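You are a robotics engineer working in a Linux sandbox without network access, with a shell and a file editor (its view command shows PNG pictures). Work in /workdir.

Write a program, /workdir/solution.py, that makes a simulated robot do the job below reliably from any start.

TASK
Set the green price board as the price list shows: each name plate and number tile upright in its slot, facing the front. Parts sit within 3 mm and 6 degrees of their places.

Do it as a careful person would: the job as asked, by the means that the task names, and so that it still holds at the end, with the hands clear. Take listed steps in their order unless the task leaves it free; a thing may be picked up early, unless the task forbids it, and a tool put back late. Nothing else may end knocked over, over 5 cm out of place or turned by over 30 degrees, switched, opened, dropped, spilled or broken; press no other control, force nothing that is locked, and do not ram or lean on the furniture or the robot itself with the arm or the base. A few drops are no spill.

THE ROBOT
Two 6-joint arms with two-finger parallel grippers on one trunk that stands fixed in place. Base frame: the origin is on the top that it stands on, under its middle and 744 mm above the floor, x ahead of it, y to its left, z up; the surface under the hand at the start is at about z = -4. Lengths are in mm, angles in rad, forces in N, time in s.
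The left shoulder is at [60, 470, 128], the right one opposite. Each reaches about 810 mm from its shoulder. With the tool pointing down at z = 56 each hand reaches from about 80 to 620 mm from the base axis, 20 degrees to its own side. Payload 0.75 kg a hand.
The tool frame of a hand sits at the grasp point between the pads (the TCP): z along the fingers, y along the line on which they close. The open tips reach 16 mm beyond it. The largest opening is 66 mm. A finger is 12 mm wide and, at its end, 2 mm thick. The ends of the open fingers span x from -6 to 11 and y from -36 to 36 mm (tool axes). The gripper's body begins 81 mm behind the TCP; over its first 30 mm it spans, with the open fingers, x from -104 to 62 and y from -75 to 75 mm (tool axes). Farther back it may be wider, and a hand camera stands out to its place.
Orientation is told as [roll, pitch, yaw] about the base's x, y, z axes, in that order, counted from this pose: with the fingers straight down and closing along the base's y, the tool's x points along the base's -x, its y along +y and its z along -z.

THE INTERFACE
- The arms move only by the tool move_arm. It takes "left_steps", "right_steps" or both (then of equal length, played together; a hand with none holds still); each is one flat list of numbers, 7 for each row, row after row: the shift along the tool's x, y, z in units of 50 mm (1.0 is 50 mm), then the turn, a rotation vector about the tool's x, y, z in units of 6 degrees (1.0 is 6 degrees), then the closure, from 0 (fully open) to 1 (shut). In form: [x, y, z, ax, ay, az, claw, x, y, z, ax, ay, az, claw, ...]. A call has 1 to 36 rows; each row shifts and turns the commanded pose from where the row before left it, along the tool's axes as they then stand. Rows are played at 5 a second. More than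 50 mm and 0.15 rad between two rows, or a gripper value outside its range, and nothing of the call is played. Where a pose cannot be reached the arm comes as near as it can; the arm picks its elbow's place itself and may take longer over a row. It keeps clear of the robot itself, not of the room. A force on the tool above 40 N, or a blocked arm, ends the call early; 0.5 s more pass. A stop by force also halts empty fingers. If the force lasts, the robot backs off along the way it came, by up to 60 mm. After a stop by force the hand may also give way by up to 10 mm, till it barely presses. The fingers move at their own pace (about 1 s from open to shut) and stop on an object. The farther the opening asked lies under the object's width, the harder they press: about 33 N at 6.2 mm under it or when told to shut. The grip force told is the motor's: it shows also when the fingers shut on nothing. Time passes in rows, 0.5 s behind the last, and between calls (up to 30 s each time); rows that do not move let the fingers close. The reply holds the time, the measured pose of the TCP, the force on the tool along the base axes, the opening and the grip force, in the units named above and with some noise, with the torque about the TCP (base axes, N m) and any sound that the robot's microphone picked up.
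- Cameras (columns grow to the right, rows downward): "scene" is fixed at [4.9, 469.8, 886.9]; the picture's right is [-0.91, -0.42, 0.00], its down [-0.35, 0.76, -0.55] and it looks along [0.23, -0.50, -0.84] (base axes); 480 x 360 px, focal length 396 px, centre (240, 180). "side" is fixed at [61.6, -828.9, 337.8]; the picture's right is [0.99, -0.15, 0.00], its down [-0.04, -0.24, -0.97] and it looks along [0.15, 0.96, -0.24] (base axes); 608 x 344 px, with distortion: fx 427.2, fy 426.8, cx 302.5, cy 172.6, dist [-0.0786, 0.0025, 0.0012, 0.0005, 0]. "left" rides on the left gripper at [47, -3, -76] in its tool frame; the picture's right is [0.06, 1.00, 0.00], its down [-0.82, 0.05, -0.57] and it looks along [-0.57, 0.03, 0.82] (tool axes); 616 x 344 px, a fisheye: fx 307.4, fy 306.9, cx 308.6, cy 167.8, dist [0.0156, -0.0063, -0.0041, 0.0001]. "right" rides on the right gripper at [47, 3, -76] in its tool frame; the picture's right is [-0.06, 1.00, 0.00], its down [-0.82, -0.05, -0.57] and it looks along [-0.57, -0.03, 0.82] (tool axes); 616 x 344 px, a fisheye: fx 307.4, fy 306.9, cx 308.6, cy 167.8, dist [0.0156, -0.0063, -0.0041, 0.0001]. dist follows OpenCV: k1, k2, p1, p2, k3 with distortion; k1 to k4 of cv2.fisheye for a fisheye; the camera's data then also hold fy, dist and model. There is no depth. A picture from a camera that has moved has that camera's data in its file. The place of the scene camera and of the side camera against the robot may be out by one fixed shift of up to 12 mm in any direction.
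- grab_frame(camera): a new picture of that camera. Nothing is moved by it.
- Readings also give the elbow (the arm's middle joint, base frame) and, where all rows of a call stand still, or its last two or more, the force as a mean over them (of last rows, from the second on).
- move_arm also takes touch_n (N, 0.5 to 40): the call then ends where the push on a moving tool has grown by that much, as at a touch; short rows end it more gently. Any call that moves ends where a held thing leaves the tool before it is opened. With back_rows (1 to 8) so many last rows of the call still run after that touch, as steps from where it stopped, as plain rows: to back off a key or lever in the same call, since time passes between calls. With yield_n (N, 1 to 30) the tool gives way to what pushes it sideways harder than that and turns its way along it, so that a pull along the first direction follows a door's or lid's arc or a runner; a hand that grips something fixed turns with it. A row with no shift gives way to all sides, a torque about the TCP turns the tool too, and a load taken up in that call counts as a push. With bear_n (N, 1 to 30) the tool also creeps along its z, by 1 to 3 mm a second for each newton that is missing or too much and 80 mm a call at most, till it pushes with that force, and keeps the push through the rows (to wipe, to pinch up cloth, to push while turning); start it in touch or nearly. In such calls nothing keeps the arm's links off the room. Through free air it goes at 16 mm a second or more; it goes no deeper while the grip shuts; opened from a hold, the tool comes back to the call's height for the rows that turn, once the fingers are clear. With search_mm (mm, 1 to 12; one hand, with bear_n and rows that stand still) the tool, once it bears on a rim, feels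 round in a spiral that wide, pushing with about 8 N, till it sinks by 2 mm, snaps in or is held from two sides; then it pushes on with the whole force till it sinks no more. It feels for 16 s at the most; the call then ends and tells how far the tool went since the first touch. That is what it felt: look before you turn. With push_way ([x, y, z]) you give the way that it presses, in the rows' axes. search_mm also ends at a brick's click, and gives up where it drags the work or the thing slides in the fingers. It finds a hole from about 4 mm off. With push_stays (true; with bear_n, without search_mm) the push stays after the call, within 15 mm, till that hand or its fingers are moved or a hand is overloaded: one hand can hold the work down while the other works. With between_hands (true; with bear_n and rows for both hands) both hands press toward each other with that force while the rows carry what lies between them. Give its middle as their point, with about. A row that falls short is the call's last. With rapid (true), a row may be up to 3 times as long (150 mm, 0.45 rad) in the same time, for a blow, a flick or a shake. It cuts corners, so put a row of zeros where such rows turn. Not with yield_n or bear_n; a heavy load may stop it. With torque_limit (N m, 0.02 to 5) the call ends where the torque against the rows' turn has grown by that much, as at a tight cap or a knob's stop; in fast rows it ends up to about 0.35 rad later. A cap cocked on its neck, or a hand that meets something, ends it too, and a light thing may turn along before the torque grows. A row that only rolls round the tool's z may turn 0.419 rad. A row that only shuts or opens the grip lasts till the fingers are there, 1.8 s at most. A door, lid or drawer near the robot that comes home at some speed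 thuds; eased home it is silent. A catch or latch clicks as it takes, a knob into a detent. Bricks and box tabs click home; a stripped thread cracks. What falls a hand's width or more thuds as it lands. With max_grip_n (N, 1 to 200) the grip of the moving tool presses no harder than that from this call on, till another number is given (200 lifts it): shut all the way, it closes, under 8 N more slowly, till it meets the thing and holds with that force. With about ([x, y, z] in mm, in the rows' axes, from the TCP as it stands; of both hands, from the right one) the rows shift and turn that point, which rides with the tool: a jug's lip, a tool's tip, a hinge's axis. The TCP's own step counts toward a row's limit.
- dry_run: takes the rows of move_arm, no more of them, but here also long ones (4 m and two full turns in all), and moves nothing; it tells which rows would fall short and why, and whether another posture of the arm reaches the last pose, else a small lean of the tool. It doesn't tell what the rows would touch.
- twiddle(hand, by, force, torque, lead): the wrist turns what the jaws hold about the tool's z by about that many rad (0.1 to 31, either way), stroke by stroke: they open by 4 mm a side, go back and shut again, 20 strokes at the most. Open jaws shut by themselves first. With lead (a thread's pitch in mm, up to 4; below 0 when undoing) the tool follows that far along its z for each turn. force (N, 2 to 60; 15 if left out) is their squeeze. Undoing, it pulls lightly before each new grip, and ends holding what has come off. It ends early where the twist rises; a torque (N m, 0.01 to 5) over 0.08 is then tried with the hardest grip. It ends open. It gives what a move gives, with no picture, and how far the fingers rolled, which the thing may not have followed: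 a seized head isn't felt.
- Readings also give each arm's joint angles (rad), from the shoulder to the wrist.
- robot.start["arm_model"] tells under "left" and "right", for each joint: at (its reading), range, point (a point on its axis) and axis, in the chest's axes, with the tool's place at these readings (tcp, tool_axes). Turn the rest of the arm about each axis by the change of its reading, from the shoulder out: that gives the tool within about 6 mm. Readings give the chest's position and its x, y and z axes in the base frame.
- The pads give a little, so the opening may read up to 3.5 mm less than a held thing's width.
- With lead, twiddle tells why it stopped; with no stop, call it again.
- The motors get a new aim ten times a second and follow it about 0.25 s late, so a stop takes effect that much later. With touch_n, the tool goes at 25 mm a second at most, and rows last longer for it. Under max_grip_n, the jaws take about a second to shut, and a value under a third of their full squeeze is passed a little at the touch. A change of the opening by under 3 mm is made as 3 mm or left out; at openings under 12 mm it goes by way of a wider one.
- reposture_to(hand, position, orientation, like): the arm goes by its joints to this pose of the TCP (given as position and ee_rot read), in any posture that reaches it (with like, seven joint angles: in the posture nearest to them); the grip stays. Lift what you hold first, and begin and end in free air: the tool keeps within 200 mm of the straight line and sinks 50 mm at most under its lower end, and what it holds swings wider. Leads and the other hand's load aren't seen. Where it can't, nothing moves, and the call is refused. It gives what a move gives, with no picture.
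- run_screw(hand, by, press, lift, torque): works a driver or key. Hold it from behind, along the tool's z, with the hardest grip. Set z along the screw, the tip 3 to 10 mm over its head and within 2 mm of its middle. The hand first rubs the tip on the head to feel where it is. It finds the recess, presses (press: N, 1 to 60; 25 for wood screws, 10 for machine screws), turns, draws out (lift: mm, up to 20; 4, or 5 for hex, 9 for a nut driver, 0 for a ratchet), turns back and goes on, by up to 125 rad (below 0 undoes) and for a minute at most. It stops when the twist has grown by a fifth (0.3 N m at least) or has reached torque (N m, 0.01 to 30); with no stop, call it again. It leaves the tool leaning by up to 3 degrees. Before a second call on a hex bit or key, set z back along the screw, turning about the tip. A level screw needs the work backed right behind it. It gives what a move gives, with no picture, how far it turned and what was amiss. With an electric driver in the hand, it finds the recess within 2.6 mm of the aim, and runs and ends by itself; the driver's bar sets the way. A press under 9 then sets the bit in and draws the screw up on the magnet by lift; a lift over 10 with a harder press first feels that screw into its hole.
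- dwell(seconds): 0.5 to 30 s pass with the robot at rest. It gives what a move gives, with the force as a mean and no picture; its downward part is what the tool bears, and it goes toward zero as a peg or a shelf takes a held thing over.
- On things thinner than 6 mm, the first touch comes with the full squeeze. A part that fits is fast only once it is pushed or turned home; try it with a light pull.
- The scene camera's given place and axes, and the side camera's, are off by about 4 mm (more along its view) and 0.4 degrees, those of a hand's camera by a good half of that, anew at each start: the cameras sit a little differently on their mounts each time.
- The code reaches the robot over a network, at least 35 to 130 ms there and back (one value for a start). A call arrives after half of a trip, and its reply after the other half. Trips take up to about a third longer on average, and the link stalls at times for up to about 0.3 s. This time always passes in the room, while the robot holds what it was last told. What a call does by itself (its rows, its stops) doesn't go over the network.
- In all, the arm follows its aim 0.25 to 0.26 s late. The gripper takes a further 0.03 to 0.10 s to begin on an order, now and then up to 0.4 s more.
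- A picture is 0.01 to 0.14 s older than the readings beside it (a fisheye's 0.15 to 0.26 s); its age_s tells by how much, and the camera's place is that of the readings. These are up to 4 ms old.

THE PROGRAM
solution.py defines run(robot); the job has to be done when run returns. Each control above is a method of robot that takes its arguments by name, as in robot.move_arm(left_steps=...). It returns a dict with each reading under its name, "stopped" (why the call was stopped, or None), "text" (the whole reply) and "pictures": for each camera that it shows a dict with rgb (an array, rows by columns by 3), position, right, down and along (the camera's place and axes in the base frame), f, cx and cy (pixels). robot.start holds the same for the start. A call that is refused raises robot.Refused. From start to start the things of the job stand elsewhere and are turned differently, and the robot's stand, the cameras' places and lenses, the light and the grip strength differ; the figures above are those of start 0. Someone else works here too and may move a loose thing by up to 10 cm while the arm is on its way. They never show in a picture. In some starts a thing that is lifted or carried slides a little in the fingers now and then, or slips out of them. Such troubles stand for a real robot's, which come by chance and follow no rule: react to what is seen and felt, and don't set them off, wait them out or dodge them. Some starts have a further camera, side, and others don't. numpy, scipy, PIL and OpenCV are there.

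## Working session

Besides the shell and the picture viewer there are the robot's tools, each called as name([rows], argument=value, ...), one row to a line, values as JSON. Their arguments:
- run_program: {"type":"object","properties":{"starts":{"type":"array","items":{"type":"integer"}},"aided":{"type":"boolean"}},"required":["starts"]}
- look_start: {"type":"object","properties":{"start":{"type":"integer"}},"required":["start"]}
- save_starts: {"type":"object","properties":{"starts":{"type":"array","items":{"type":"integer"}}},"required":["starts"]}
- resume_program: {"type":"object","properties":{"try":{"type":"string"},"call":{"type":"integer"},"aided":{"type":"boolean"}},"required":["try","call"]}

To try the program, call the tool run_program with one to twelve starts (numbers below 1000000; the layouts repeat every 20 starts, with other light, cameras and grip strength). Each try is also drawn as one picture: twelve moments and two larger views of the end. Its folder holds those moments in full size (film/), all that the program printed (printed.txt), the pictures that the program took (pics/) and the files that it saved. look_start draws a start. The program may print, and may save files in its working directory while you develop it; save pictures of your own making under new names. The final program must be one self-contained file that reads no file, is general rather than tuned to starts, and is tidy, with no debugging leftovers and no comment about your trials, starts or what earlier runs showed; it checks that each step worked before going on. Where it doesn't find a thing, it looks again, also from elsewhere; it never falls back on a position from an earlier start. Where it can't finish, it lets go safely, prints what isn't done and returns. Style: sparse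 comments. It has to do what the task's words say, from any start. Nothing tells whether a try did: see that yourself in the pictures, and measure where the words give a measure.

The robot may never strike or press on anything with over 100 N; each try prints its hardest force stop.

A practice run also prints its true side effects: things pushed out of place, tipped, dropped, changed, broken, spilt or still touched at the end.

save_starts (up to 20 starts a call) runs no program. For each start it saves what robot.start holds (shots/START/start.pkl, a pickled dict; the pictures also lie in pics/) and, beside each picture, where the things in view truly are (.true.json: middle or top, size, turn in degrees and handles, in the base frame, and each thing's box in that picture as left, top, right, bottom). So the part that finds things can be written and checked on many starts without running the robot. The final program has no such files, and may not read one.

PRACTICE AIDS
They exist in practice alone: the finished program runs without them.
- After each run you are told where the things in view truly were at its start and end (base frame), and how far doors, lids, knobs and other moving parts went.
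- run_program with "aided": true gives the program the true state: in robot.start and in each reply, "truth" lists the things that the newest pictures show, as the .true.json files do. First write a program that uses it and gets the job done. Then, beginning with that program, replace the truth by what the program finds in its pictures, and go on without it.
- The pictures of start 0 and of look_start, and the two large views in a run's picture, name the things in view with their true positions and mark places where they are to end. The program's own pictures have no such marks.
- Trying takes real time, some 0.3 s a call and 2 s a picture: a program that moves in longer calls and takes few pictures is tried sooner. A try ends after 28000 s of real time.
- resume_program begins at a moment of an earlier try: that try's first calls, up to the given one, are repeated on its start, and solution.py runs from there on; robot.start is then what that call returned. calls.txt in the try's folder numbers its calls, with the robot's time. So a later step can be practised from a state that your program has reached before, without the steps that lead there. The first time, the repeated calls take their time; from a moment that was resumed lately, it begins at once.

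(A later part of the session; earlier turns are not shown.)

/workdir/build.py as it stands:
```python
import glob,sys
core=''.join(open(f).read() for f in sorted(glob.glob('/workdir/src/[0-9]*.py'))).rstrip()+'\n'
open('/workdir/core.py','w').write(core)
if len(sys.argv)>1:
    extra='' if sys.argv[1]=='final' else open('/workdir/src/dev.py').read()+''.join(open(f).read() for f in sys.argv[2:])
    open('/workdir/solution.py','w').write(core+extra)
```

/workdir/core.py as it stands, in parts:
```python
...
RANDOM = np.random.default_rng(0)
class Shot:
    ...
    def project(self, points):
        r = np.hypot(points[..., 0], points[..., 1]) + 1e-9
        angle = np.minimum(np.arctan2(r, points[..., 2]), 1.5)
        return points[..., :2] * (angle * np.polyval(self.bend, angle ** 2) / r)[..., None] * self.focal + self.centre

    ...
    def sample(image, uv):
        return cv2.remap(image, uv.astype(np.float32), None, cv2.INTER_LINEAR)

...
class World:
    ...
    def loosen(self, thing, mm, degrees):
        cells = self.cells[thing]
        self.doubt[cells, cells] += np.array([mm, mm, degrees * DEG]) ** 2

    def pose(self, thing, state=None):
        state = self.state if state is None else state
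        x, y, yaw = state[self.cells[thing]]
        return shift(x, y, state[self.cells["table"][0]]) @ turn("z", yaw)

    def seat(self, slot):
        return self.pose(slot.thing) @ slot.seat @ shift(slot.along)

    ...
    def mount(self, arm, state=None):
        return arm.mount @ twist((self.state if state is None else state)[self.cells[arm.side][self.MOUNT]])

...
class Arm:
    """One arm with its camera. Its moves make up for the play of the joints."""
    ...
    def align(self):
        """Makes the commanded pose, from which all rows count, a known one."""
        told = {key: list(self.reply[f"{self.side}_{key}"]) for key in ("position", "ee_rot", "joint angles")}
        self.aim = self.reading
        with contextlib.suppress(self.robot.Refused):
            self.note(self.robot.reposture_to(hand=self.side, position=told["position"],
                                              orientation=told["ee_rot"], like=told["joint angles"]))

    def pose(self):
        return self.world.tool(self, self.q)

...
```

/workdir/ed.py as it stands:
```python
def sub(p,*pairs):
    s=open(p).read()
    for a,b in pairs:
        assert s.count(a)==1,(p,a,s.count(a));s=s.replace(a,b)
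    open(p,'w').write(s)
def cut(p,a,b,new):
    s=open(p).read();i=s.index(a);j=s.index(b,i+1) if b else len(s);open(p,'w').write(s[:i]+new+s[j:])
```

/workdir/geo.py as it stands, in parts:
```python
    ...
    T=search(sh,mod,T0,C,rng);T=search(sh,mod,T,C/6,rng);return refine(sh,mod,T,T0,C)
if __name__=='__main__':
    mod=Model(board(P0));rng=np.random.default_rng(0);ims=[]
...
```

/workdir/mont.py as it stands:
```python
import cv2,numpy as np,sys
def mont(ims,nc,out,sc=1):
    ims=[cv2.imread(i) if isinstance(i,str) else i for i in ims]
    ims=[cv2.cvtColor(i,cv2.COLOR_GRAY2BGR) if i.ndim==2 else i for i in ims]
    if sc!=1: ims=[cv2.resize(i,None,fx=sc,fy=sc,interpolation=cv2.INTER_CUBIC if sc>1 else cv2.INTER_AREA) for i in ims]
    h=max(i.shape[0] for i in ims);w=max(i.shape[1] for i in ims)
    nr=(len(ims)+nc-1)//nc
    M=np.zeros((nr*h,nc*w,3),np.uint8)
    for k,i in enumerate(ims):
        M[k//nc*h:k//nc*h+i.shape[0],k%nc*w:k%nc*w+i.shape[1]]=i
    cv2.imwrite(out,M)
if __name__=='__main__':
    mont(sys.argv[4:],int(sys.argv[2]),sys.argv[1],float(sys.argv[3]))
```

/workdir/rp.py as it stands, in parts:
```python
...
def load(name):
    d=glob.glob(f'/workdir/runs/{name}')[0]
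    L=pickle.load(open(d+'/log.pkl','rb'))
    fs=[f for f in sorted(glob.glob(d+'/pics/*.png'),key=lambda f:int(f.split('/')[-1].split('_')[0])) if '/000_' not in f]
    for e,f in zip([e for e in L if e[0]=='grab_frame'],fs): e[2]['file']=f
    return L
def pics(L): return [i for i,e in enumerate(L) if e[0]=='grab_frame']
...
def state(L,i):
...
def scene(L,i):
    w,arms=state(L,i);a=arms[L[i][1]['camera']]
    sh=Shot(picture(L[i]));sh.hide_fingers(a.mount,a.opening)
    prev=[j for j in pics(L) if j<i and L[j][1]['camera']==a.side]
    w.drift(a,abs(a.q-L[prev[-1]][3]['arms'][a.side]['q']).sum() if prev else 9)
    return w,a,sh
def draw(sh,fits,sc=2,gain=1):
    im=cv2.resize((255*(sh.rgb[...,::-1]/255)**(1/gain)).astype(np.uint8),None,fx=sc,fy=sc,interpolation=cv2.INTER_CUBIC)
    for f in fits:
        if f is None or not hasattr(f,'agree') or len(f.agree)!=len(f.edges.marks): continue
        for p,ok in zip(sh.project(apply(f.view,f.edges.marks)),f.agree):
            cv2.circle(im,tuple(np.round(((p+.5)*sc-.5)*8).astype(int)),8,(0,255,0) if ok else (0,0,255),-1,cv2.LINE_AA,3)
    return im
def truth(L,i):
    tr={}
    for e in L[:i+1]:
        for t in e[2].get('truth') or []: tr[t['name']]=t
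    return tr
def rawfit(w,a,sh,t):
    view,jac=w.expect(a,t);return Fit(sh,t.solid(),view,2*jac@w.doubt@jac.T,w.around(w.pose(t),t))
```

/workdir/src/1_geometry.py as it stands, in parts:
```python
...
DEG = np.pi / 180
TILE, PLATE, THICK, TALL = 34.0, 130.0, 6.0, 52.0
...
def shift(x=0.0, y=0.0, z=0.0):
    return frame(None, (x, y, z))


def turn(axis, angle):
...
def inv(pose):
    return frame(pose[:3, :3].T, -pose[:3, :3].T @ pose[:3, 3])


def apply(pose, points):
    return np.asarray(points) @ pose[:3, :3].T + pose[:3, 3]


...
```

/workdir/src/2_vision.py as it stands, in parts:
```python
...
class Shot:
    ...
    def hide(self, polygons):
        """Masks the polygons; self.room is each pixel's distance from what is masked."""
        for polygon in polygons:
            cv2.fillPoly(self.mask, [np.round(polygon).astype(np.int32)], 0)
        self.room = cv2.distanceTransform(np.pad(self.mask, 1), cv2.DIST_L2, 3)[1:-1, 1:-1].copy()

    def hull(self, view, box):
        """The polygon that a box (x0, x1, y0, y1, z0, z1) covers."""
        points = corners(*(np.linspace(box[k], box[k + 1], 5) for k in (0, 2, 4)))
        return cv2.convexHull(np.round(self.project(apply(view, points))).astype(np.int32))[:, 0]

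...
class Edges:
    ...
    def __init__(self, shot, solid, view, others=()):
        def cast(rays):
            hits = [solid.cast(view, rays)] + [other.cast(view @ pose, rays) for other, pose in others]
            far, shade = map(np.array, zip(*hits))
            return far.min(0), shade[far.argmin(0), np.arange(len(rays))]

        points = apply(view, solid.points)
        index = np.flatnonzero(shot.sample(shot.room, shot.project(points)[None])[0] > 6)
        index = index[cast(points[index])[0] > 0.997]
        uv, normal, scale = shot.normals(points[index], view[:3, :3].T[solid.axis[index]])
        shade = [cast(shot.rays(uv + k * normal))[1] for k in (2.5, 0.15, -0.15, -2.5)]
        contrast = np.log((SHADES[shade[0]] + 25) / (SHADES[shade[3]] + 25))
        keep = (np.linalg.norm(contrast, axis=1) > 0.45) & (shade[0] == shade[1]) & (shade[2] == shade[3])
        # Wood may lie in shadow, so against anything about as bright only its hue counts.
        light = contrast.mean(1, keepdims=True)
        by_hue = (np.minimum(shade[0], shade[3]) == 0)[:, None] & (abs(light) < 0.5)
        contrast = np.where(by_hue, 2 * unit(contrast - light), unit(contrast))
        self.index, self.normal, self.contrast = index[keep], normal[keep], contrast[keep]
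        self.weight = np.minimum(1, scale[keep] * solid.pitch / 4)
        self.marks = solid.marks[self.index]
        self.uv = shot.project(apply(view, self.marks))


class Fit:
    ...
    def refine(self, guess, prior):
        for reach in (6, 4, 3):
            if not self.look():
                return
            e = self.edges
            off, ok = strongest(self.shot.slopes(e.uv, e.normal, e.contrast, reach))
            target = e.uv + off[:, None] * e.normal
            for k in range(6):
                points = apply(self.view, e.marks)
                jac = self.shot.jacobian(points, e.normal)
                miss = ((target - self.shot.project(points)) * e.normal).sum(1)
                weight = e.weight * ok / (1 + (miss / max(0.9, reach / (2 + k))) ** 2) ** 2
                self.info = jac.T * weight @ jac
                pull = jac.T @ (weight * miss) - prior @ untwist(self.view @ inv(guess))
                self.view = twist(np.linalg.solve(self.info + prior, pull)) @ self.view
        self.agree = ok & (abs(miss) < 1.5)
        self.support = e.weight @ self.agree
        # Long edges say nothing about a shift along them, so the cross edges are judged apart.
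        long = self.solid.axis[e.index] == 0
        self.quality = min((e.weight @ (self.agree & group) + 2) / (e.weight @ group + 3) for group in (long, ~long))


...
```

View /workdir/v/m.png

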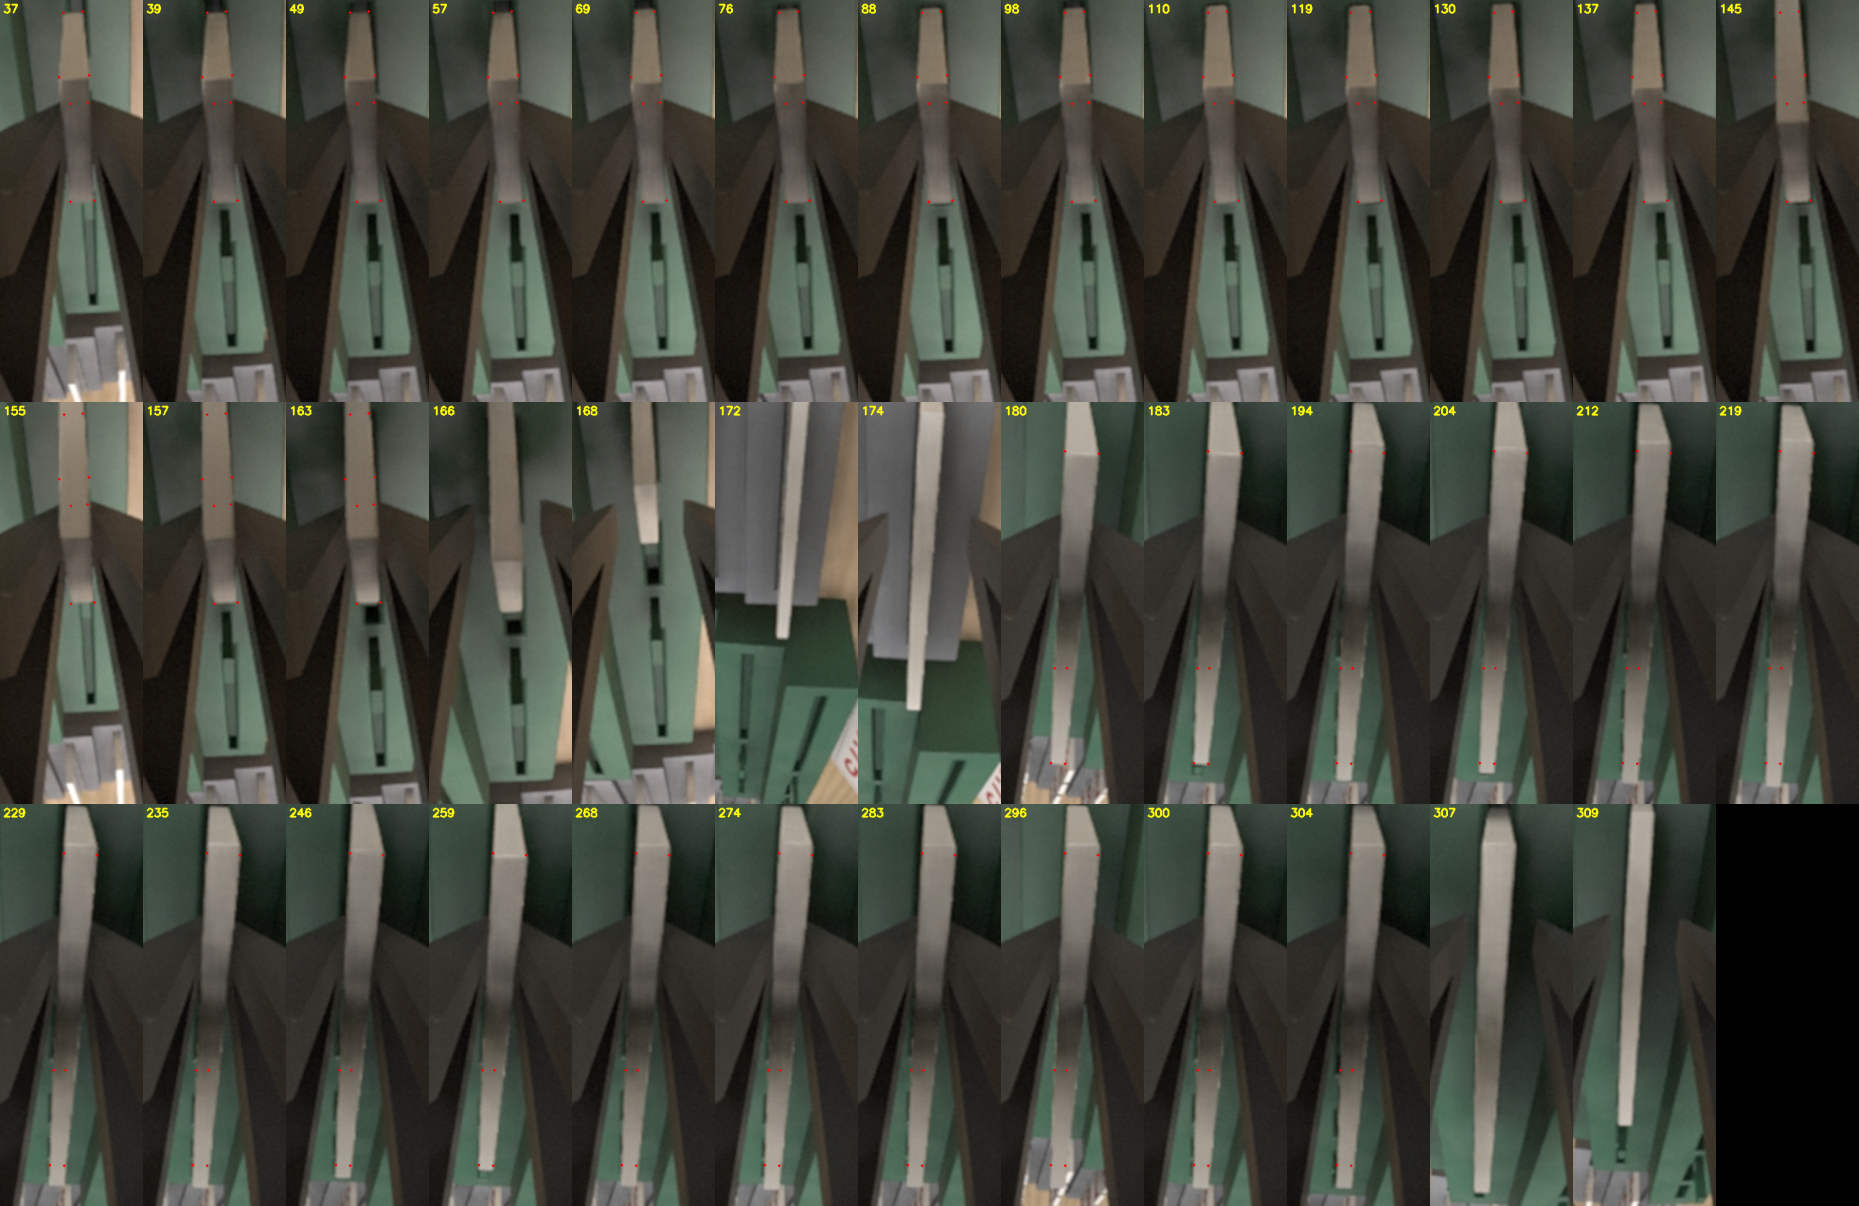

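```bash
cd /workdir && cat >> rp.py <<'E'
def tpose(t): return shift(*t['centre'])@turn('z',t['yaw']*DEG)@shift(z=-t['size'][2]/2)
def nearest(L,i,c):
    tr=[t for t in L[i][2]['truth'] if t['name'].endswith((' tile','name plate'))]
    return min(tr,key=lambda t:np.linalg.norm(np.array(t['centre'])-c)) if tr else None
E
cat > t.py <<'E'
from rp import *
for name in sys.argv[1:]:
  L=load(name)
  print(name);out=[]
  for i in pics(L):
    st=L[i][3]['arms'][L[i][1]['camera']]
    if not st['part']: continue
    w,arms=state(L,i);a=arms[L[i][1]['camera']]
    c=apply(a.pose()@a.hold,[0,0,26]);t=nearest(L,i,c)
    R=w.pose(w.board)[:3,:3]
    out.append(f"{i} {((t['centre']-np.array(truth(L,i)['price board']['centre'])-(c-apply(w.pose(w.board),[0,0,60])))@R).round(1)} t{t['tilt']}")
  print(' | '.join(out))
E
python3 t.py 010_start0 010_start2; grep -A8 "RES B (0, 2)\|RES B (-2" runs/010_start*/notes.txt | cut -d- -f2- | grep -v "glide\|settle\|track" | cut -c1-100 | head -50
```

```text
010_start0
37 [-0.7  0.5  0.1] t0 | 39 [-1.5  0.1  0.5] t1 | 49 [-1.2  0.1  0.6] t0 | 57 [-1.1  0.5  0.7] t1 | 69 [-0.2  0.2  1.2] t2 | 76 [-0.1  0.3  1.1] t2 | 88 [ 0.1 -0.5  1.6] t3 | 98 [-0.9  1.   0.7] t3 | 110 [0.2 0.1 1.2] t4 | 119 [-0.   0.4  0.7] t4 | 130 [0.3 0.2 1.1] t5 | 137 [ 0.5 -0.   1.8] t5 | 145 [3.6 0.6 4.1] t21 | 155 [4.9 0.2 4.9] t26 | 157 [4.4 0.6 5.5] t26 | 163 [ 4.2 -0.2  5.6] t26 | 180 [ 1.3  0.2 -0.4] t1 | 183 [-0.3  0.7  0.2] t1 | 194 [0.4 1.5 2.3] t5 | 204 [0.4 0.2 2. ] t2 | 212 [0.9 1.1 3.9] t5 | 219 [1.2 1.  4.8] t6 | 229 [1.  1.1 4.3] t5 | 235 [1.1 0.8 4.7] t6 | 246 [-0.3  1.   3. ] t3 | 259 [-0.2  0.   1.6] t0 | 268 [0.1 0.7 4.5] t5 | 274 [0.5 0.9 4.7] t6 | 283 [0.5 0.8 4.7] t5 | 296 [0.2 0.9 5.8] t5 | 300 [-0.2  0.5  6.2] t5 | 304 [0.8 1.3 6. ] t5
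010_start2
58 [-0.2 -1.  -0.4] t1 | 61 [-0.9  0.2  0.5] t1 | 71 [ 1.  -0.3  0.7] t5 | 81 [ 1.8 -0.4  1.2] t5 | 91 [ 4.2 -0.5  2.8] t20 | 99 [ 4.3 -1.   3.3] t24 | 111 [4.6 0.1 4. ] t26 | 119 [ 4.7 -0.2  4. ] t26 | 129 [ 4.4 -0.1  4.3] t26 | 143 [ 5.1 -0.4  4.9] t28 | 154 [ 6.1 -0.5  5. ] t29 | 163 [ 5.7 -0.3  4.7] t29 | 171 [ 5.9 -0.7  5.4] t30 | 181 [ 6.  -0.4  5.4] t33 | 183 [ 5.7 -0.   6.2] t33 | 186 [5.6 0.4 5.2] t33 | 203 [ 0.5 -0.1  0. ] t0 | 205 [ 0.4  1.1 -0.3] t0 | 217 [1.6 0.8 3.4] t6 | 225 [1.7 1.5 4.2] t6 | 236 [1.  1.8 3.9] t5 | 243 [0.6 2.1 5. ] t6 | 254 [0.9 0.4 2.2] t1 | 261 [0.6 1.1 4.6] t5 | 271 [1.5 0.5 5.7] t6 | 288 [0.6 0.9 6. ] t6 | 296 [0.3 0.6 2.4] t1 | 304 [0.8 1.2 5.1] t4 | 313 [0.8 1.9 6.1] t5 | 327 [-0.   1.2  6.4] t4 | 330 [-1.   1.8  6. ] t4 | 333 [0.9 1.3 6.4] t4
2, 0) [-2.3  0.5 -1.7] [-1.4 -2.  13.8] 5 [ -1.2  -0.  -14.1] [ 0.4 -0.4  7.4] 
 [[-2.2  0.4 -1.8 -3.4 -4.9  4.2]
 [-2.2  0.4 -1.7 -2.6 -8.2  7.5]
 [-1.9 -0.5 -2.1  1.4  3.5  0. ]
 [ 0.3 -0.5 -2.6  2.7  5.4  0.4]
 [-1.6 -0.1 -5.6 -3.8 -5.2  1.3]]
-
1.8  0.2 -4.7] [0.2 1.  2.8] 0 [ -2.    0.3 -14.1] [-0.4 -4.   9.8] 
 []
[125] move_arm ['stopped: stopped in row 3 (right hand): it sank and bears again, or is held from tw
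[125] RES A (0, -2) right arm: stopped in row 3 (right hand): it sank and bears again, or is held fr
-
2, 0) [-1.6 -0.4 -4.8] [-0.4 -1.2  1.8] 0 [ -1.4  -0.5 -12.1] [-0.3  0.  11.4] 
 []
[241] move_arm ['stopped: stopped in row 3 (left hand): it sank and bears again, or is held from two
[241] RES A (0, 2) left arm: stopped in row 3 (left hand): it sank and bears again, or is held from 
-
0.8] [ 0.5  0.2 14.3] 6 [ -0.9  -0.4 -14.9] [-1.2 -1.2  2.2] 
 [[ 1.8  3.  -0.8 -1.8  1.   7.1]
 [-1.   2.7 -0.9  3.2 -3.8  2.5]
 [-0.8  2.7 -1.   0.3  2.7  9.9]
 [ 1.   0.2 -3.  -4.1  7.5  5.3]
 [ 0.9  0.8 -2.6 -1.5 -1.7  3.8]
 [-0.9 -0.3 -4.4  2.9 -5.6 -0.9]]
-
2, 0) [-2.1 -1.1 -5.1] [-0.4 -1.1  1.2] 0 [-3.3 -1.1 -9.8] [-1.1 -4.  15.7] 
 []
[123] move_arm ['stopped: stopped in row 3 (right hand): it sank and bears again, or is held from tw
[123] RES A (0, 2) right arm: stopped in row 3 (right hand): it sank and bears again, or is held fro
-
1.3  2.2  0.2] [-0.9  0.5 14.4] 8 [ 2.  -0.7 -6.6] [-0.7  1.3 11.9] 
 [[-1.5  2.4  0.2 -4.1 -1.1  4.9]
 [-2.2  2.6  0.3 -2.7 -7.1  5.9]
 [-1.4  2.9  0.4  2.7  4.5  2.2]
 [-0.1  2.6  0.5  2.5  5.5  2.9]
 [-0.8  3.6  0.6 -4.3 -4.3  5.9]
 [-4.   5.3  0.4 -1.9 -6.   5.4]
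 [-0.9 -1.4 -1.4  2.9  4.2  1.1]
 [ 5.5 -0.5 -3.6  0.8  5.  -0.5]]
-
2, 0) [-1.4  0.1 -2.7] [-1.2 -0.8  4. ] 1 [ -1.9   0.3 -12.8] [-2.5  3.8  5. ] 
 [[-0.5  0.4 -5.3 -2.5  2.6  2. ]]
[265] move_arm ['stopped: stopped in row 3 (left hand): it sank and bears again, or is held from two
[265] RES A (0, 2) left arm: stopped in row 3 (left hand): it sank and bears again, or is held from 
-
1.4  8.6] 7 [ -0.8  -0.4 -12.2] [0.6 3.2 6. ] 
 [[ 2.   4.8  0.4 -2.3  0.1  8.7]
 [-2.1  5.5  0.5  4.  -3.4  3.4]
 [ 0.3  3.7 -0.4 -0.4  1.9  2.4]
 [ 0.8  4.  -1.1 -1.9  3.5  4.3]
```

```bash
cd /workdir && cat > held.py <<'E'
from rp import *
def edge_on(shot, view, width, foot=0.0, loose=1.0):
    half = width / 2 * np.sign(inv(view)[0, 3])
    bends = np.array([(half, 0, foot), (half, 0, TALL), (-half, 0, TALL)])
    spine = np.linspace(bends[:-1], bends[1:], 14, axis=1)[:, 1:-1].reshape(-1, 3)
    across = np.array([0, THICK / 2, 0]) * np.sign(view[0, 1])
    ends = (bends[:, None] + np.outer([-0.4, 0, 0.4], across)).reshape(-1, 3)
    points = np.vstack([ends, spine - across, spine + across]) - [0, 0, TALL / 2]
    red = shot.linear[..., 0]
    level = cv2.GaussianBlur(red, (0, 0), 4) + 0.004

    def score(tries, blur):
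        right, down = (np.tanh(2 * blur * ndimage.gaussian_filter(red, blur, order=order) / level) for order in ((0, 1), (1, 0)))
        turns = Rotation.from_euler("y", tries[:, 2:]).as_matrix().transpose(0, 2, 1)
        uv = shot.project(apply(view, points @ turns + np.c_[tries[:, 0], 0 * tries[:, 0], tries[:, 1] + TALL / 2][:, None]))
        steps = shot.sample(down, uv[:, :9]).reshape(-1, 3, 3).mean(2)
        sides = shot.sample(right, uv[:, 9:]).reshape(len(tries), 2, -1).mean(2)
        return steps[:, 0] + abs(steps[:, 1]) + np.maximum(steps[:, 2] / 2, -steps[:, 2]) + 1.5 * (sides[:, 0] - sides[:, 1]), steps, sides

    found = []
    for scale, blurs in ((1, (2, 1.4, 1, 1)), (7, (6, 4, 2.8, 2, 1.4, 1, 1))):
        sigma = scale * np.array([1, 1, DEG])
        tries = RANDOM.normal(size=(3000, 3))
        for blur in blurs:
            s = score(tries * sigma, blur)[0] - 0.03 * (tries ** 2).sum(1)
            best = tries[np.argsort(-s)[:60]]
            tries = np.vstack([best, np.repeat(best, 30, axis=0) + RANDOM.normal(size=(1800, 3)) * 0.3 * blur / scale])
        found.append((s.max(), best[0] * sigma, score(best[:1] * sigma, 1)[1:]))
    return found
def posed(p): return shift(p[0],0,p[1]+26)@turn('y',p[2])@shift(z=-26)
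if __name__=='__main__':
  import time
  for name in sys.argv[1:]:
    L=load(name);print(name)
    for i in pics(L):
        st=L[i][3]['arms'][L[i][1]['camera']]
        if not st['part']: continue
        w,a,sh=scene(L,i);t0=time.time()
        v=inv(w.mount(a))@a.hold
        f=edge_on(sh,v,a.part.width)
        c=apply(a.pose()@a.hold,[0,0,26]);t=nearest(L,i,c)
        R=w.pose(w.board)[:3,:3]
        d=((t['centre']-np.array(truth(L,i)['price board']['centre'])-(c-apply(w.pose(w.board),[0,0,60])))@R).round(1)
        print(i,int(a.part.width),d[[0,2]],t['tilt'],*[f"| {s:.2f} {(p/[1,1,DEG]).round(1)}" for s,p,_ in f],f[1][2][0][0],f[1][2][1][0],round(time.time()-t0,1))
E
python3 held.py 010_start0 010_start2
```

```text
010_start0
37 34 [-0.9 -0.4] 0 | 2.69 [-0.6  0.  -0.3] | 2.70 [-0.6 -0.2 -0.4] [ 0.68 -0.42 -0.32] [ 0.43 -0.42] 0.2
39 34 [-1.5  0.2] 1 | 3.13 [-0.6  0.1 -0.4] | 3.15 [-0.6  0.1 -0.4] [ 0.76 -0.46 -0.55] [ 0.56 -0.35] 0.2
49 34 [-1.3  0.5] 0 | 3.11 [-0.6 -0.  -0.6] | 3.14 [-0.7 -0.2 -0.7] [ 0.64 -0.4  -0.52] [ 0.54 -0.51] 0.2
57 34 [-1.2  0.7] 1 | 3.10 [-0.6  0.  -0.5] | 3.12 [-0.7 -0.1 -0.6] [ 0.64 -0.37 -0.54] [ 0.55 -0.5 ] 0.2
69 34 [-0.3  1.1] 2 | 3.01 [-0.1  0.3 -2.4] | 3.19 [-0.1  0.3 -2.5] [ 0.73 -0.38 -0.59] [ 0.57 -0.42] 0.2
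76 34 [-0.1  1. ] 2 | 3.03 [-0.1  0.3 -2.2] | 3.19 [-0.1  0.2 -2.5] [ 0.67 -0.4  -0.59] [ 0.56 -0.46] 0.2
88 34 [0.1 1.5] 3 | 3.12 [ 0.   0.4 -2.6] | 3.35 [ 0.2  0.5 -2.9] [ 0.76 -0.31 -0.68] [ 0.57 -0.5 ] 0.2
98 34 [-0.9  0.7] 3 | 2.96 [ 0.1  0.7 -2.6] | 3.22 [ 0.4  1.  -3. ] [ 0.77 -0.31 -0.59] [ 0.56 -0.47] 0.2
110 34 [0.2 1.2] 4 | 2.75 [ 0.4  0.5 -4.2] | 3.33 [ 0.4  0.5 -4.6] [ 0.8  -0.4  -0.58] [ 0.57 -0.47] 0.2
119 34 [-0.   0.7] 4 | 2.84 [ 0.2  0.3 -4.2] | 3.42 [ 0.4  0.4 -4.7] [ 0.79 -0.41 -0.65] [ 0.57 -0.48] 0.2
130 34 [0.3 1.1] 5 | 2.64 [ 0.5  0.5 -4.8] | 3.46 [ 0.7  0.6 -5.4] [ 0.72 -0.43 -0.65] [ 0.57 -0.56] 0.2
137 34 [0.5 1.7] 5 | 2.68 [ 0.6  0.6 -4.7] | 3.51 [ 0.7  0.7 -5.4] [ 0.73 -0.45 -0.65] [ 0.57 -0.57] 0.2
145 34 [3.6 4. ] 21 | 2.34 [0.3 0.7 0.2] | 3.47 [  3.7   3.3 -20.5] [ 0.75 -0.45 -0.78] [ 0.57 -0.6 ] 0.2
155 34 [4.8 4.8] 26 | 1.48 [ 0.5  0.4 -0.1] | 1.99 [  7.4   6.6 -14.7] [ 0.27 -0.03 -0.54] [ 0.5  -0.39] 0.2
157 34 [4.4 5.2] 26 | 2.00 [0.5 0.5 0. ] | 2.51 [  7.7   6.8 -13.9] [ 0.34 -0.03 -0.73] [ 0.57 -0.49] 0.2
163 34 [4.2 5.5] 26 | 2.36 [ 0.4  0.6 -0.4] | 2.75 [  7.7   6.8 -14. ] [ 0.39 -0.01 -0.77] [ 0.58 -0.6 ] 0.2
180 130 [ 1.6 -0.9] 1 | 3.45 [0.1 0.8 0.3] | 3.48 [-0.   0.9  0.3] [ 0.84 -0.3  -0.51] [ 0.6  -0.63] 0.2
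183 130 [0. 0.] 1 | 4.08 [0.2 0.8 0.3] | 4.11 [0.1 0.9 0.4] [ 0.84 -0.29 -0.84] [ 0.71 -0.71] 0.2
194 130 [0.4 2.3] 5 | 2.48 [ 1.8  1.4 -1.6] | 3.36 [ -0.7  -2.7 -12.9] [ 0.75  0.73 -0.56] [ 0.65 -0.3 ] 0.2
204 130 [0.4 2. ] 2 | 3.50 [ 0.6  2.4 -1.9] | 3.73 [ -1.3  -5.2 -12.3] [ 0.81  0.8  -0.8 ] [ 0.6  -0.36] 0.2
212 130 [0.9 3.8] 5 | 2.29 [ 2.3  1.5 -1.1] | 3.21 [ -0.6  -1.6 -13. ] [ 0.73  0.71 -0.49] [ 0.62 -0.3 ] 0.2
219 130 [1.2 4.8] 6 | 2.14 [ 2.8  1.8 -0.7] | 3.20 [ -0.5  -0.3 -13.1] [ 0.75  0.65 -0.49] [ 0.66 -0.28] 0.2
229 130 [1.  4.3] 5 | 2.32 [ 2.   1.6 -1.9] | 3.22 [ -0.7  -1.4 -13. ] [ 0.73  0.74 -0.45] [ 0.62 -0.32] 0.2
235 130 [1.2 4.6] 6 | 2.24 [ 2.7  1.8 -0.4] | 3.31 [ -0.7  -0.6 -13.1] [ 0.78  0.71 -0.49] [ 0.65 -0.31] 0.2
246 130 [-0.3  3. ] 3 | 3.21 [ 0.4  3.5 -2.3] | 3.55 [ -1.4  -4.1 -12.3] [ 0.78  0.73 -0.72] [ 0.64 -0.3 ] 0.2
259 130 [-0.2  1.6] 0 | 3.91 [-0.   2.3 -0.1] | 4.08 [-0.   2.4 -0. ] [ 0.83 -0.31 -0.81] [ 0.72 -0.7 ] 0.2
268 130 [0.1 4.5] 5 | 2.30 [ 1.9  1.1 -1.7] | 3.23 [ -1.1  -0.8 -12.8] [ 0.75  0.71 -0.46] [ 0.63 -0.31] 0.2
274 130 [0.5 4.7] 6 | 2.22 [ 2.5  1.8 -0.2] | 3.33 [ -0.9   0.5 -13.1] [ 0.77  0.73 -0.53] [ 0.61 -0.33] 0.2
283 130 [0.5 4.6] 5 | 2.32 [ 1.9  1.5 -1.6] | 3.32 [ -1.2  -0.3 -12.8] [ 0.77  0.73 -0.48] [ 0.65 -0.31] 0.2
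296 130 [0.3 5.5] 5 | 1.98 [ 2.1  0.9 -1.2] | 2.71 [ -2.2   4.6 -12.9] [0.77 0.66 0.37] [ 0.55 -0.26] 0.2
300 130 [0.1 6.1] 5 | 2.27 [ 2.   1.2 -1.5] | 3.27 [ -1.1  -0.3 -12.9] [ 0.77  0.71 -0.51] [ 0.63 -0.3 ] 0.2
304 130 [0.8 5.8] 5 | 2.11 [ 1.8  1.5 -2.2] | 3.07 [ -0.8   1.  -11.1] [ 0.67  0.32 -0.73] [ 0.66 -0.29] 0.2
010_start2
58 34 [ 0.1 -0.3] 1 | 2.85 [-0.2 -0.1 -0.6] | 2.86 [-0.3 -0.2 -0.6] [ 0.79 -0.48 -0.31] [ 0.52 -0.33] 0.2
61 34 [-0.7  0.3] 1 | 3.47 [-0.2 -0.2 -0.6] | 3.48 [-0.1 -0.1 -0.6] [ 0.84 -0.43 -0.64] [ 0.63 -0.41] 0.2
71 34 [1.  0.7] 5 | 2.88 [ 1.4  0.6 -4.2] | 3.73 [ 1.   0.1 -5.5] [ 0.85 -0.48 -0.7 ] [ 0.66 -0.48] 0.2
81 34 [1.8 1.2] 5 | 2.64 [ 1.5  0.8 -4.1] | 3.55 [ 1.1  0.2 -5.5] [ 0.76 -0.5  -0.7 ] [ 0.66 -0.42] 0.2
91 34 [4.2 2.8] 20 | 1.85 [ 1.3  0.3 -0. ] | 3.59 [  3.9   2.6 -20.3] [ 0.88 -0.53 -0.77] [ 0.66 -0.46] 0.2
99 34 [4.3 3.3] 24 | 1.87 [ 1.1 -0.4 -0. ] | 3.35 [  4.7   3.2 -24.3] [ 0.9  -0.35 -0.76] [ 0.67 -0.48] 0.2
111 34 [4.6 3.9] 26 | 1.89 [ 1.  -0.5  0.7] | 3.34 [  4.8   3.4 -25.9] [ 0.88 -0.33 -0.81] [ 0.66 -0.5 ] 0.2
119 34 [4.7 4. ] 26 | 1.98 [ 1.2 -0.4 -0.1] | 3.41 [  4.7   3.4 -26. ] [ 0.88 -0.3  -0.83] [ 0.66 -0.57] 0.2
129 34 [4.4 4.2] 26 | 2.00 [ 1.6  0.1 -0.2] | 3.30 [  5.3   3.6 -24.1] [ 0.88 -0.1  -0.81] [ 0.68 -0.59] 0.2
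143 34 [5.1 4.8] 28 | 1.84 [ 1.2 -0.4 -0. ] | 3.06 [  6.4   4.4 -22.6] [ 0.87 -0.04 -0.79] [ 0.66 -0.48] 0.2
154 34 [6. 5.] 29 | 1.84 [ 1.3 -0.3 -0.6] | 3.03 [  6.7   4.8 -21.8] [ 0.85 -0.05 -0.86] [ 0.62 -0.45] 0.2
163 34 [5.7 4.7] 29 | 1.88 [ 1.2 -0.5 -1.1] | 3.03 [  6.5   4.7 -22.9] [ 0.87 -0.04 -0.8 ] [ 0.62 -0.5 ] 0.2
171 34 [5.9 5.3] 30 | 1.84 [ 1.  -0.5  0.2] | 3.02 [  6.7   4.9 -23. ] [ 0.87 -0.05 -0.83] [ 0.61 -0.48] 0.2
181 34 [5.9 5.2] 33 | 1.56 [ 1.5 -0.6 -0.1] | 2.32 [  9.2   6.2 -17. ] [ 0.68 -0.06 -0.7 ] [ 0.37 -0.38] 0.2
183 34 [5.9 5.8] 33 | 1.83 [ 1.4 -0.7  0.1] | 2.75 [  8.3   5.5 -20.2] [ 0.78 -0.05 -0.8 ] [ 0.48 -0.47] 0.2
186 34 [5.7 5.1] 33 | 1.87 [ 1.2 -0.8  0.2] | 2.86 [  7.7   5.4 -22.5] [ 0.78 -0.05 -0.84] [ 0.55 -0.49] 0.2
203 130 [ 0.9 -0.4] 0 | 3.11 [ 0.2 -0.   0.3] | 3.07 [ -2.  -8. -11.] [0.85 0.87 0.14] [ 0.5  -0.43] 0.2
205 130 [ 0.7 -0.4] 0 | 4.23 [0.2 0.5 0.2] | 4.06 [ -1.9  -7.9 -11. ] [ 0.86  0.86 -0.91] [ 0.56 -0.47] 0.2
217 130 [1.6 3.4] 6 | 2.57 [ 2.5  0.9 -1. ] | 3.35 [ -0.9   0.3 -12.5] [0.81 0.87 0.49] [ 0.57 -0.45] 0.2
225 130 [1.7 4.2] 6 | 2.39 [ 2.7  1.1 -1.5] | 3.15 [ -0.5  -0.4 -12.6] [0.84 0.86 0.19] [ 0.59 -0.39] 0.2
236 130 [1.  3.8] 5 | 2.56 [ 2.3  1.1 -1.2] | 3.13 [ -0.9  -0.4 -12.4] [0.79 0.84 0.19] [ 0.42 -0.58] 0.2
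243 130 [0.6 4.9] 6 | 2.40 [ 2.8  1.  -1.2] | 3.15 [ -0.6   0.2 -12.6] [0.84 0.87 0.2 ] [ 0.43 -0.53] 0.2
254 130 [0.9 2.2] 1 | 3.71 [ 0.1  2.6 -0.8] | 3.91 [ -1.9  -5.1 -11.5] [ 0.82  0.88 -0.84] [ 0.57 -0.42] 0.2
261 130 [0.7 4.6] 5 | 2.50 [ 2.   1.  -2.1] | 3.04 [ -1.1  -0.1 -12.4] [0.77 0.86 0.22] [ 0.58 -0.36] 0.2
271 130 [1.5 5.6] 6 | 2.31 [ 2.6  1.3 -1.7] | 3.12 [ -0.9   1.3 -12.6] [0.84 0.87 0.2 ] [ 0.49 -0.45] 0.2
288 130 [0.6 5.9] 6 | 2.43 [ 2.2  1.2 -2.1] | 3.15 [ -1.1   1.4 -12.6] [0.78 0.87 0.17] [ 0.5 -0.5] 0.2
296 130 [0.3 2.4] 1 | 3.72 [-0.2  2.9 -0.6] | 3.95 [ -2.3  -4.8 -11.2] [ 0.84  0.87 -0.82] [ 0.46 -0.54] 0.2
304 130 [0.8 5.1] 4 | 2.66 [ 1.7  0.8 -1.8] | 3.02 [ -1.5  -0.2 -12.2] [0.78 0.86 0.19] [ 0.5  -0.42] 0.2
313 130 [0.8 6.1] 5 | 2.54 [ 1.8  1.  -1.8] | 3.09 [ -1.6   1.4 -12.2] [0.82 0.84 0.2 ] [ 0.55 -0.4 ] 0.2
327 130 [0.1 6.2] 4 | 2.32 [ 1.3  0.7 -1.7] | 2.82 [ -3.2   6.3 -12. ] [ 0.79  0.87 -0.33] [ 0.39 -0.24] 0.2
330 130 [-0.7  5.6] 4 | 2.68 [ 1.3  1.  -1.9] | 3.20 [ -2.1   1.1 -12. ] [0.79 0.88 0.35] [ 0.59 -0.37] 0.2
333 130 [0.8 6.3] 4 | 2.57 [ 1.4  0.5 -1.8] | 3.62 [ -1.8  -0.1 -12.1] [ 0.69  0.8  -0.9 ] [ 0.51 -0.37] 0.2
```

```bash
cd /workdir && cat > mt.py <<'E'
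from rp import *
def ink(image):
    grey = np.log(image[..., 1] + 4)
    paper = ndimage.grey_closing(cv2.GaussianBlur(grey, (0, 0), 2), 41)
    return cv2.GaussianBlur(1 - np.exp(grey - paper), (0, 0), 1)
def lettering(image, m, left=0):
    k = ink(image)
    core = k[m:-m, m + left:-m]
    labels, n = ndimage.label(k > 0.5 * np.percentile(core, 97))
    inside = np.bincount(labels[m:-m, m + left:-m].ravel(), minlength=n + 1)
    total = np.bincount(labels.ravel())
    keep = (inside > 0.6 * total) & (total > 60); keep[0] = False
    ys, xs = np.nonzero(keep[labels])
    crop = k[ys.min():ys.max() + 1, xs.min():xs.max() + 1]
    size = (120, 24) if left else (24, 32)
    return cv2.GaussianBlur(cv2.resize(crop, size, interpolation=cv2.INTER_AREA), (0, 0), 1.2), crop.shape
def ncc(a,b): return np.corrcoef(a.ravel(),b.ravel())[0,1]
ims=[]
for f in sorted(glob.glob('runs/*/faces.pkl')):
    F=pickle.load(open(f,'rb'))
    ln=[lettering(F[0][k][0],20,105) for k in (0,4,8)];ld=[lettering(F[0][k][0],20) for k in range(12) if k%4]
    pn=[lettering(i,8,62) for i,_ in F[1]];td=[lettering(i,8) for i,_ in F[2]]
    print(f,[x[1] for x in ln],[x[1] for x in pn]);print(np.array([[ncc(a[0],b[0]) for b in pn] for a in ln]))
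    M=np.array([[ncc(a[0],b[0]) for b in td] for a in ld]);same=np.array([0,7,5,1,4,8,0,5,9])[:,None]==np.array([0,0,1,2,3,4,5,5,6,7,8,9])
    print(np.where(same,M,9).min(1),np.where(same,-9,M).max(1))
    ims.append(np.hstack([np.pad(x[0],((0,34-x[0].shape[0]),(0,3))) for x in ln+pn+ld+td]))
cv2.imwrite('v/m.png',np.clip(np.vstack(ims)*300,0,255))
E
python3 mt.py
```

```text
runs/008_start1/faces.pkl [(49, 196), (38, 296), (50, 208)] [(23, 166), (35, 142), (29, 164), (34, 134)]
[[ 0.    0.3   0.11  0.97]
 [ 0.9  -0.01  0.06  0.02]
 [-0.05  0.97  0.25  0.27]]
[0.99 0.96 0.99 0.99 0.99 0.96 0.99 0.98 0.98] [0.71 0.5  0.72 0.34 0.17 0.7  0.73 0.74 0.74]
runs/008_start15/faces.pkl [(49, 190), (38, 287), (48, 201)] [(22, 166), (35, 143), (29, 164), (35, 134)]
[[ 0.01  0.34  0.1   0.95]
 [ 0.93 -0.04  0.08  0.08]
 [-0.01  0.96  0.26  0.24]]
[1.   0.98 0.99 1.   0.99 0.96 0.99 0.99 0.97] [0.73 0.51 0.7  0.31 0.2  0.72 0.72 0.71 0.71]
runs/008_start3/faces.pkl [(50, 195), (40, 294), (50, 207)] [(22, 166), (34, 143), (28, 164), (35, 133)]
[[ 0.01  0.27  0.07  0.98]
 [ 0.96 -0.05  0.04  0.03]
 [-0.03  0.98  0.27  0.27]]
[1.   0.98 0.98 0.99 0.99 0.97 0.99 0.99 0.98] [0.72 0.52 0.72 0.33 0.19 0.71 0.72 0.69 0.72]
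runs/008_start6/faces.pkl [(50, 190), (38, 288), (49, 201)] [(23, 166), (34, 142), (29, 164), (35, 134)]
[[ 0.03  0.26  0.09  0.94]
 [ 0.91  0.    0.06  0.08]
 [-0.11  0.93  0.25  0.26]]
[0.99 0.97 0.99 0.99 0.98 0.96 0.98 0.99 0.94] [0.72 0.54 0.7  0.37 0.17 0.7  0.71 0.7  0.71][ WARN:0@0.427] global loadsave.cpp:1063 imwrite_ Unsupported depth image for selected encoder is fallbacked to CV_8U.
```

View /workdir/v/m.png

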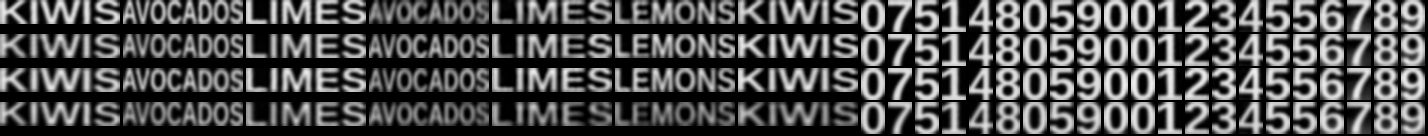

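```bash
cd /workdir
cat > tq.py <<'E'
from rp import *
bad=[];Q=[];W=[]
for name in sys.argv[1:]:
    L=load(name)
    for i in pics(L)[8::2]:
        w,a,sh=scene(L,i)
        if not all(t.found for t in w.things): continue
        if a.part: sh.hide([sh.hull(inv(w.mount(a)) @ a.hold, a.part.box + [-2, 2, -1, 1, 0, 0, 0])])
        t=min(w.things,key=lambda t:min(np.linalg.norm(w.seat(s)[:2,3]-a.pose()[:2,3]) for s in t.slots))
        w.loosen(t,.15,.05)
        f=rawfit(w,a,sh,t);Q.append((f.quality,f.support))
        if f.quality<.7 and f.support: 
            im=draw(sh,[f],1,1.3);cv2.putText(im,f'{name} {i} q{f.quality:.2f} s{f.support:.0f}',(5,330),0,.6,(0,255,255),2);bad.append((f.quality,im))
        ang=RANDOM.uniform(0,7);w.state[w.cells[t][:2]]+=RANDOM.uniform(15,100)*np.array([np.cos(ang),np.sin(ang)])
        f=rawfit(w,a,sh,t);W.append((f.quality,f.support))
Q=np.array(Q);W=np.array(W)
print(len(Q),np.percentile(Q[:,0],[0,1,5,10,25,50]),np.percentile(Q[:,1],[0,1,5,10,25,50]));print('moved',np.percentile(W[:,0],[50,75,90,95,99,100]),W[W[:,0]>.6].T)
bad.sort(key=lambda b:b[0])
if bad: mont([b[1] for b in bad[:9]],3,'v/m.png')
E
python3 build.py; python3 tq.py 008_start1 008_start3 008_start6 007_start0
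cat > e.py <<'E'
from ed import *
p='src/2_vision.py'
sub(p,('''        keep = (np.linalg.norm(contrast, axis=1) > 0.45) & (shade[0] == shade[1]) & (shade[2] == shade[3])
        # Wood may lie in shadow, so against anything about as bright only its hue counts.
        light = contrast.mean(1, keepdims=True)
        by_hue = (np.minimum(shade[0], shade[3]) == 0)[:, None] & (abs(light) < 0.5)
''','''        # Wood may lie in shadow, so against anything about as bright only its hue counts.
        light = contrast.mean(1, keepdims=True)
        by_hue = (np.minimum(shade[0], shade[3]) == 0)[:, None] & (abs(light) < 0.5)
        strength = np.linalg.norm(np.where(by_hue, contrast, light / 1.7), axis=1)
        keep = (strength > 0.45) & (shade[0] == shade[1]) & (shade[2] == shade[3])
'''),
('''+ 2) / (e.weight @ group + 3)''','''+ 6) / (e.weight @ group + 8)'''))
E
python3 e.py; python3 build.py; python3 tq.py 008_start1 008_start3 008_start6 007_start0
```

```text
129 [0.   0.14 0.61 0.64 0.77 0.84] [  0.    30.89 159.38 189.74 214.81 249.1 ]
moved [0.1  0.14 0.22 0.23 0.31 0.91] [[  0.91]
 [252.78]]
129 [0.   0.19 0.75 0.77 0.81 0.88] [  0.    30.91 159.38 175.41 201.16 228.59]
moved [0.14 0.18 0.26 0.31 0.35 0.38] []
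```

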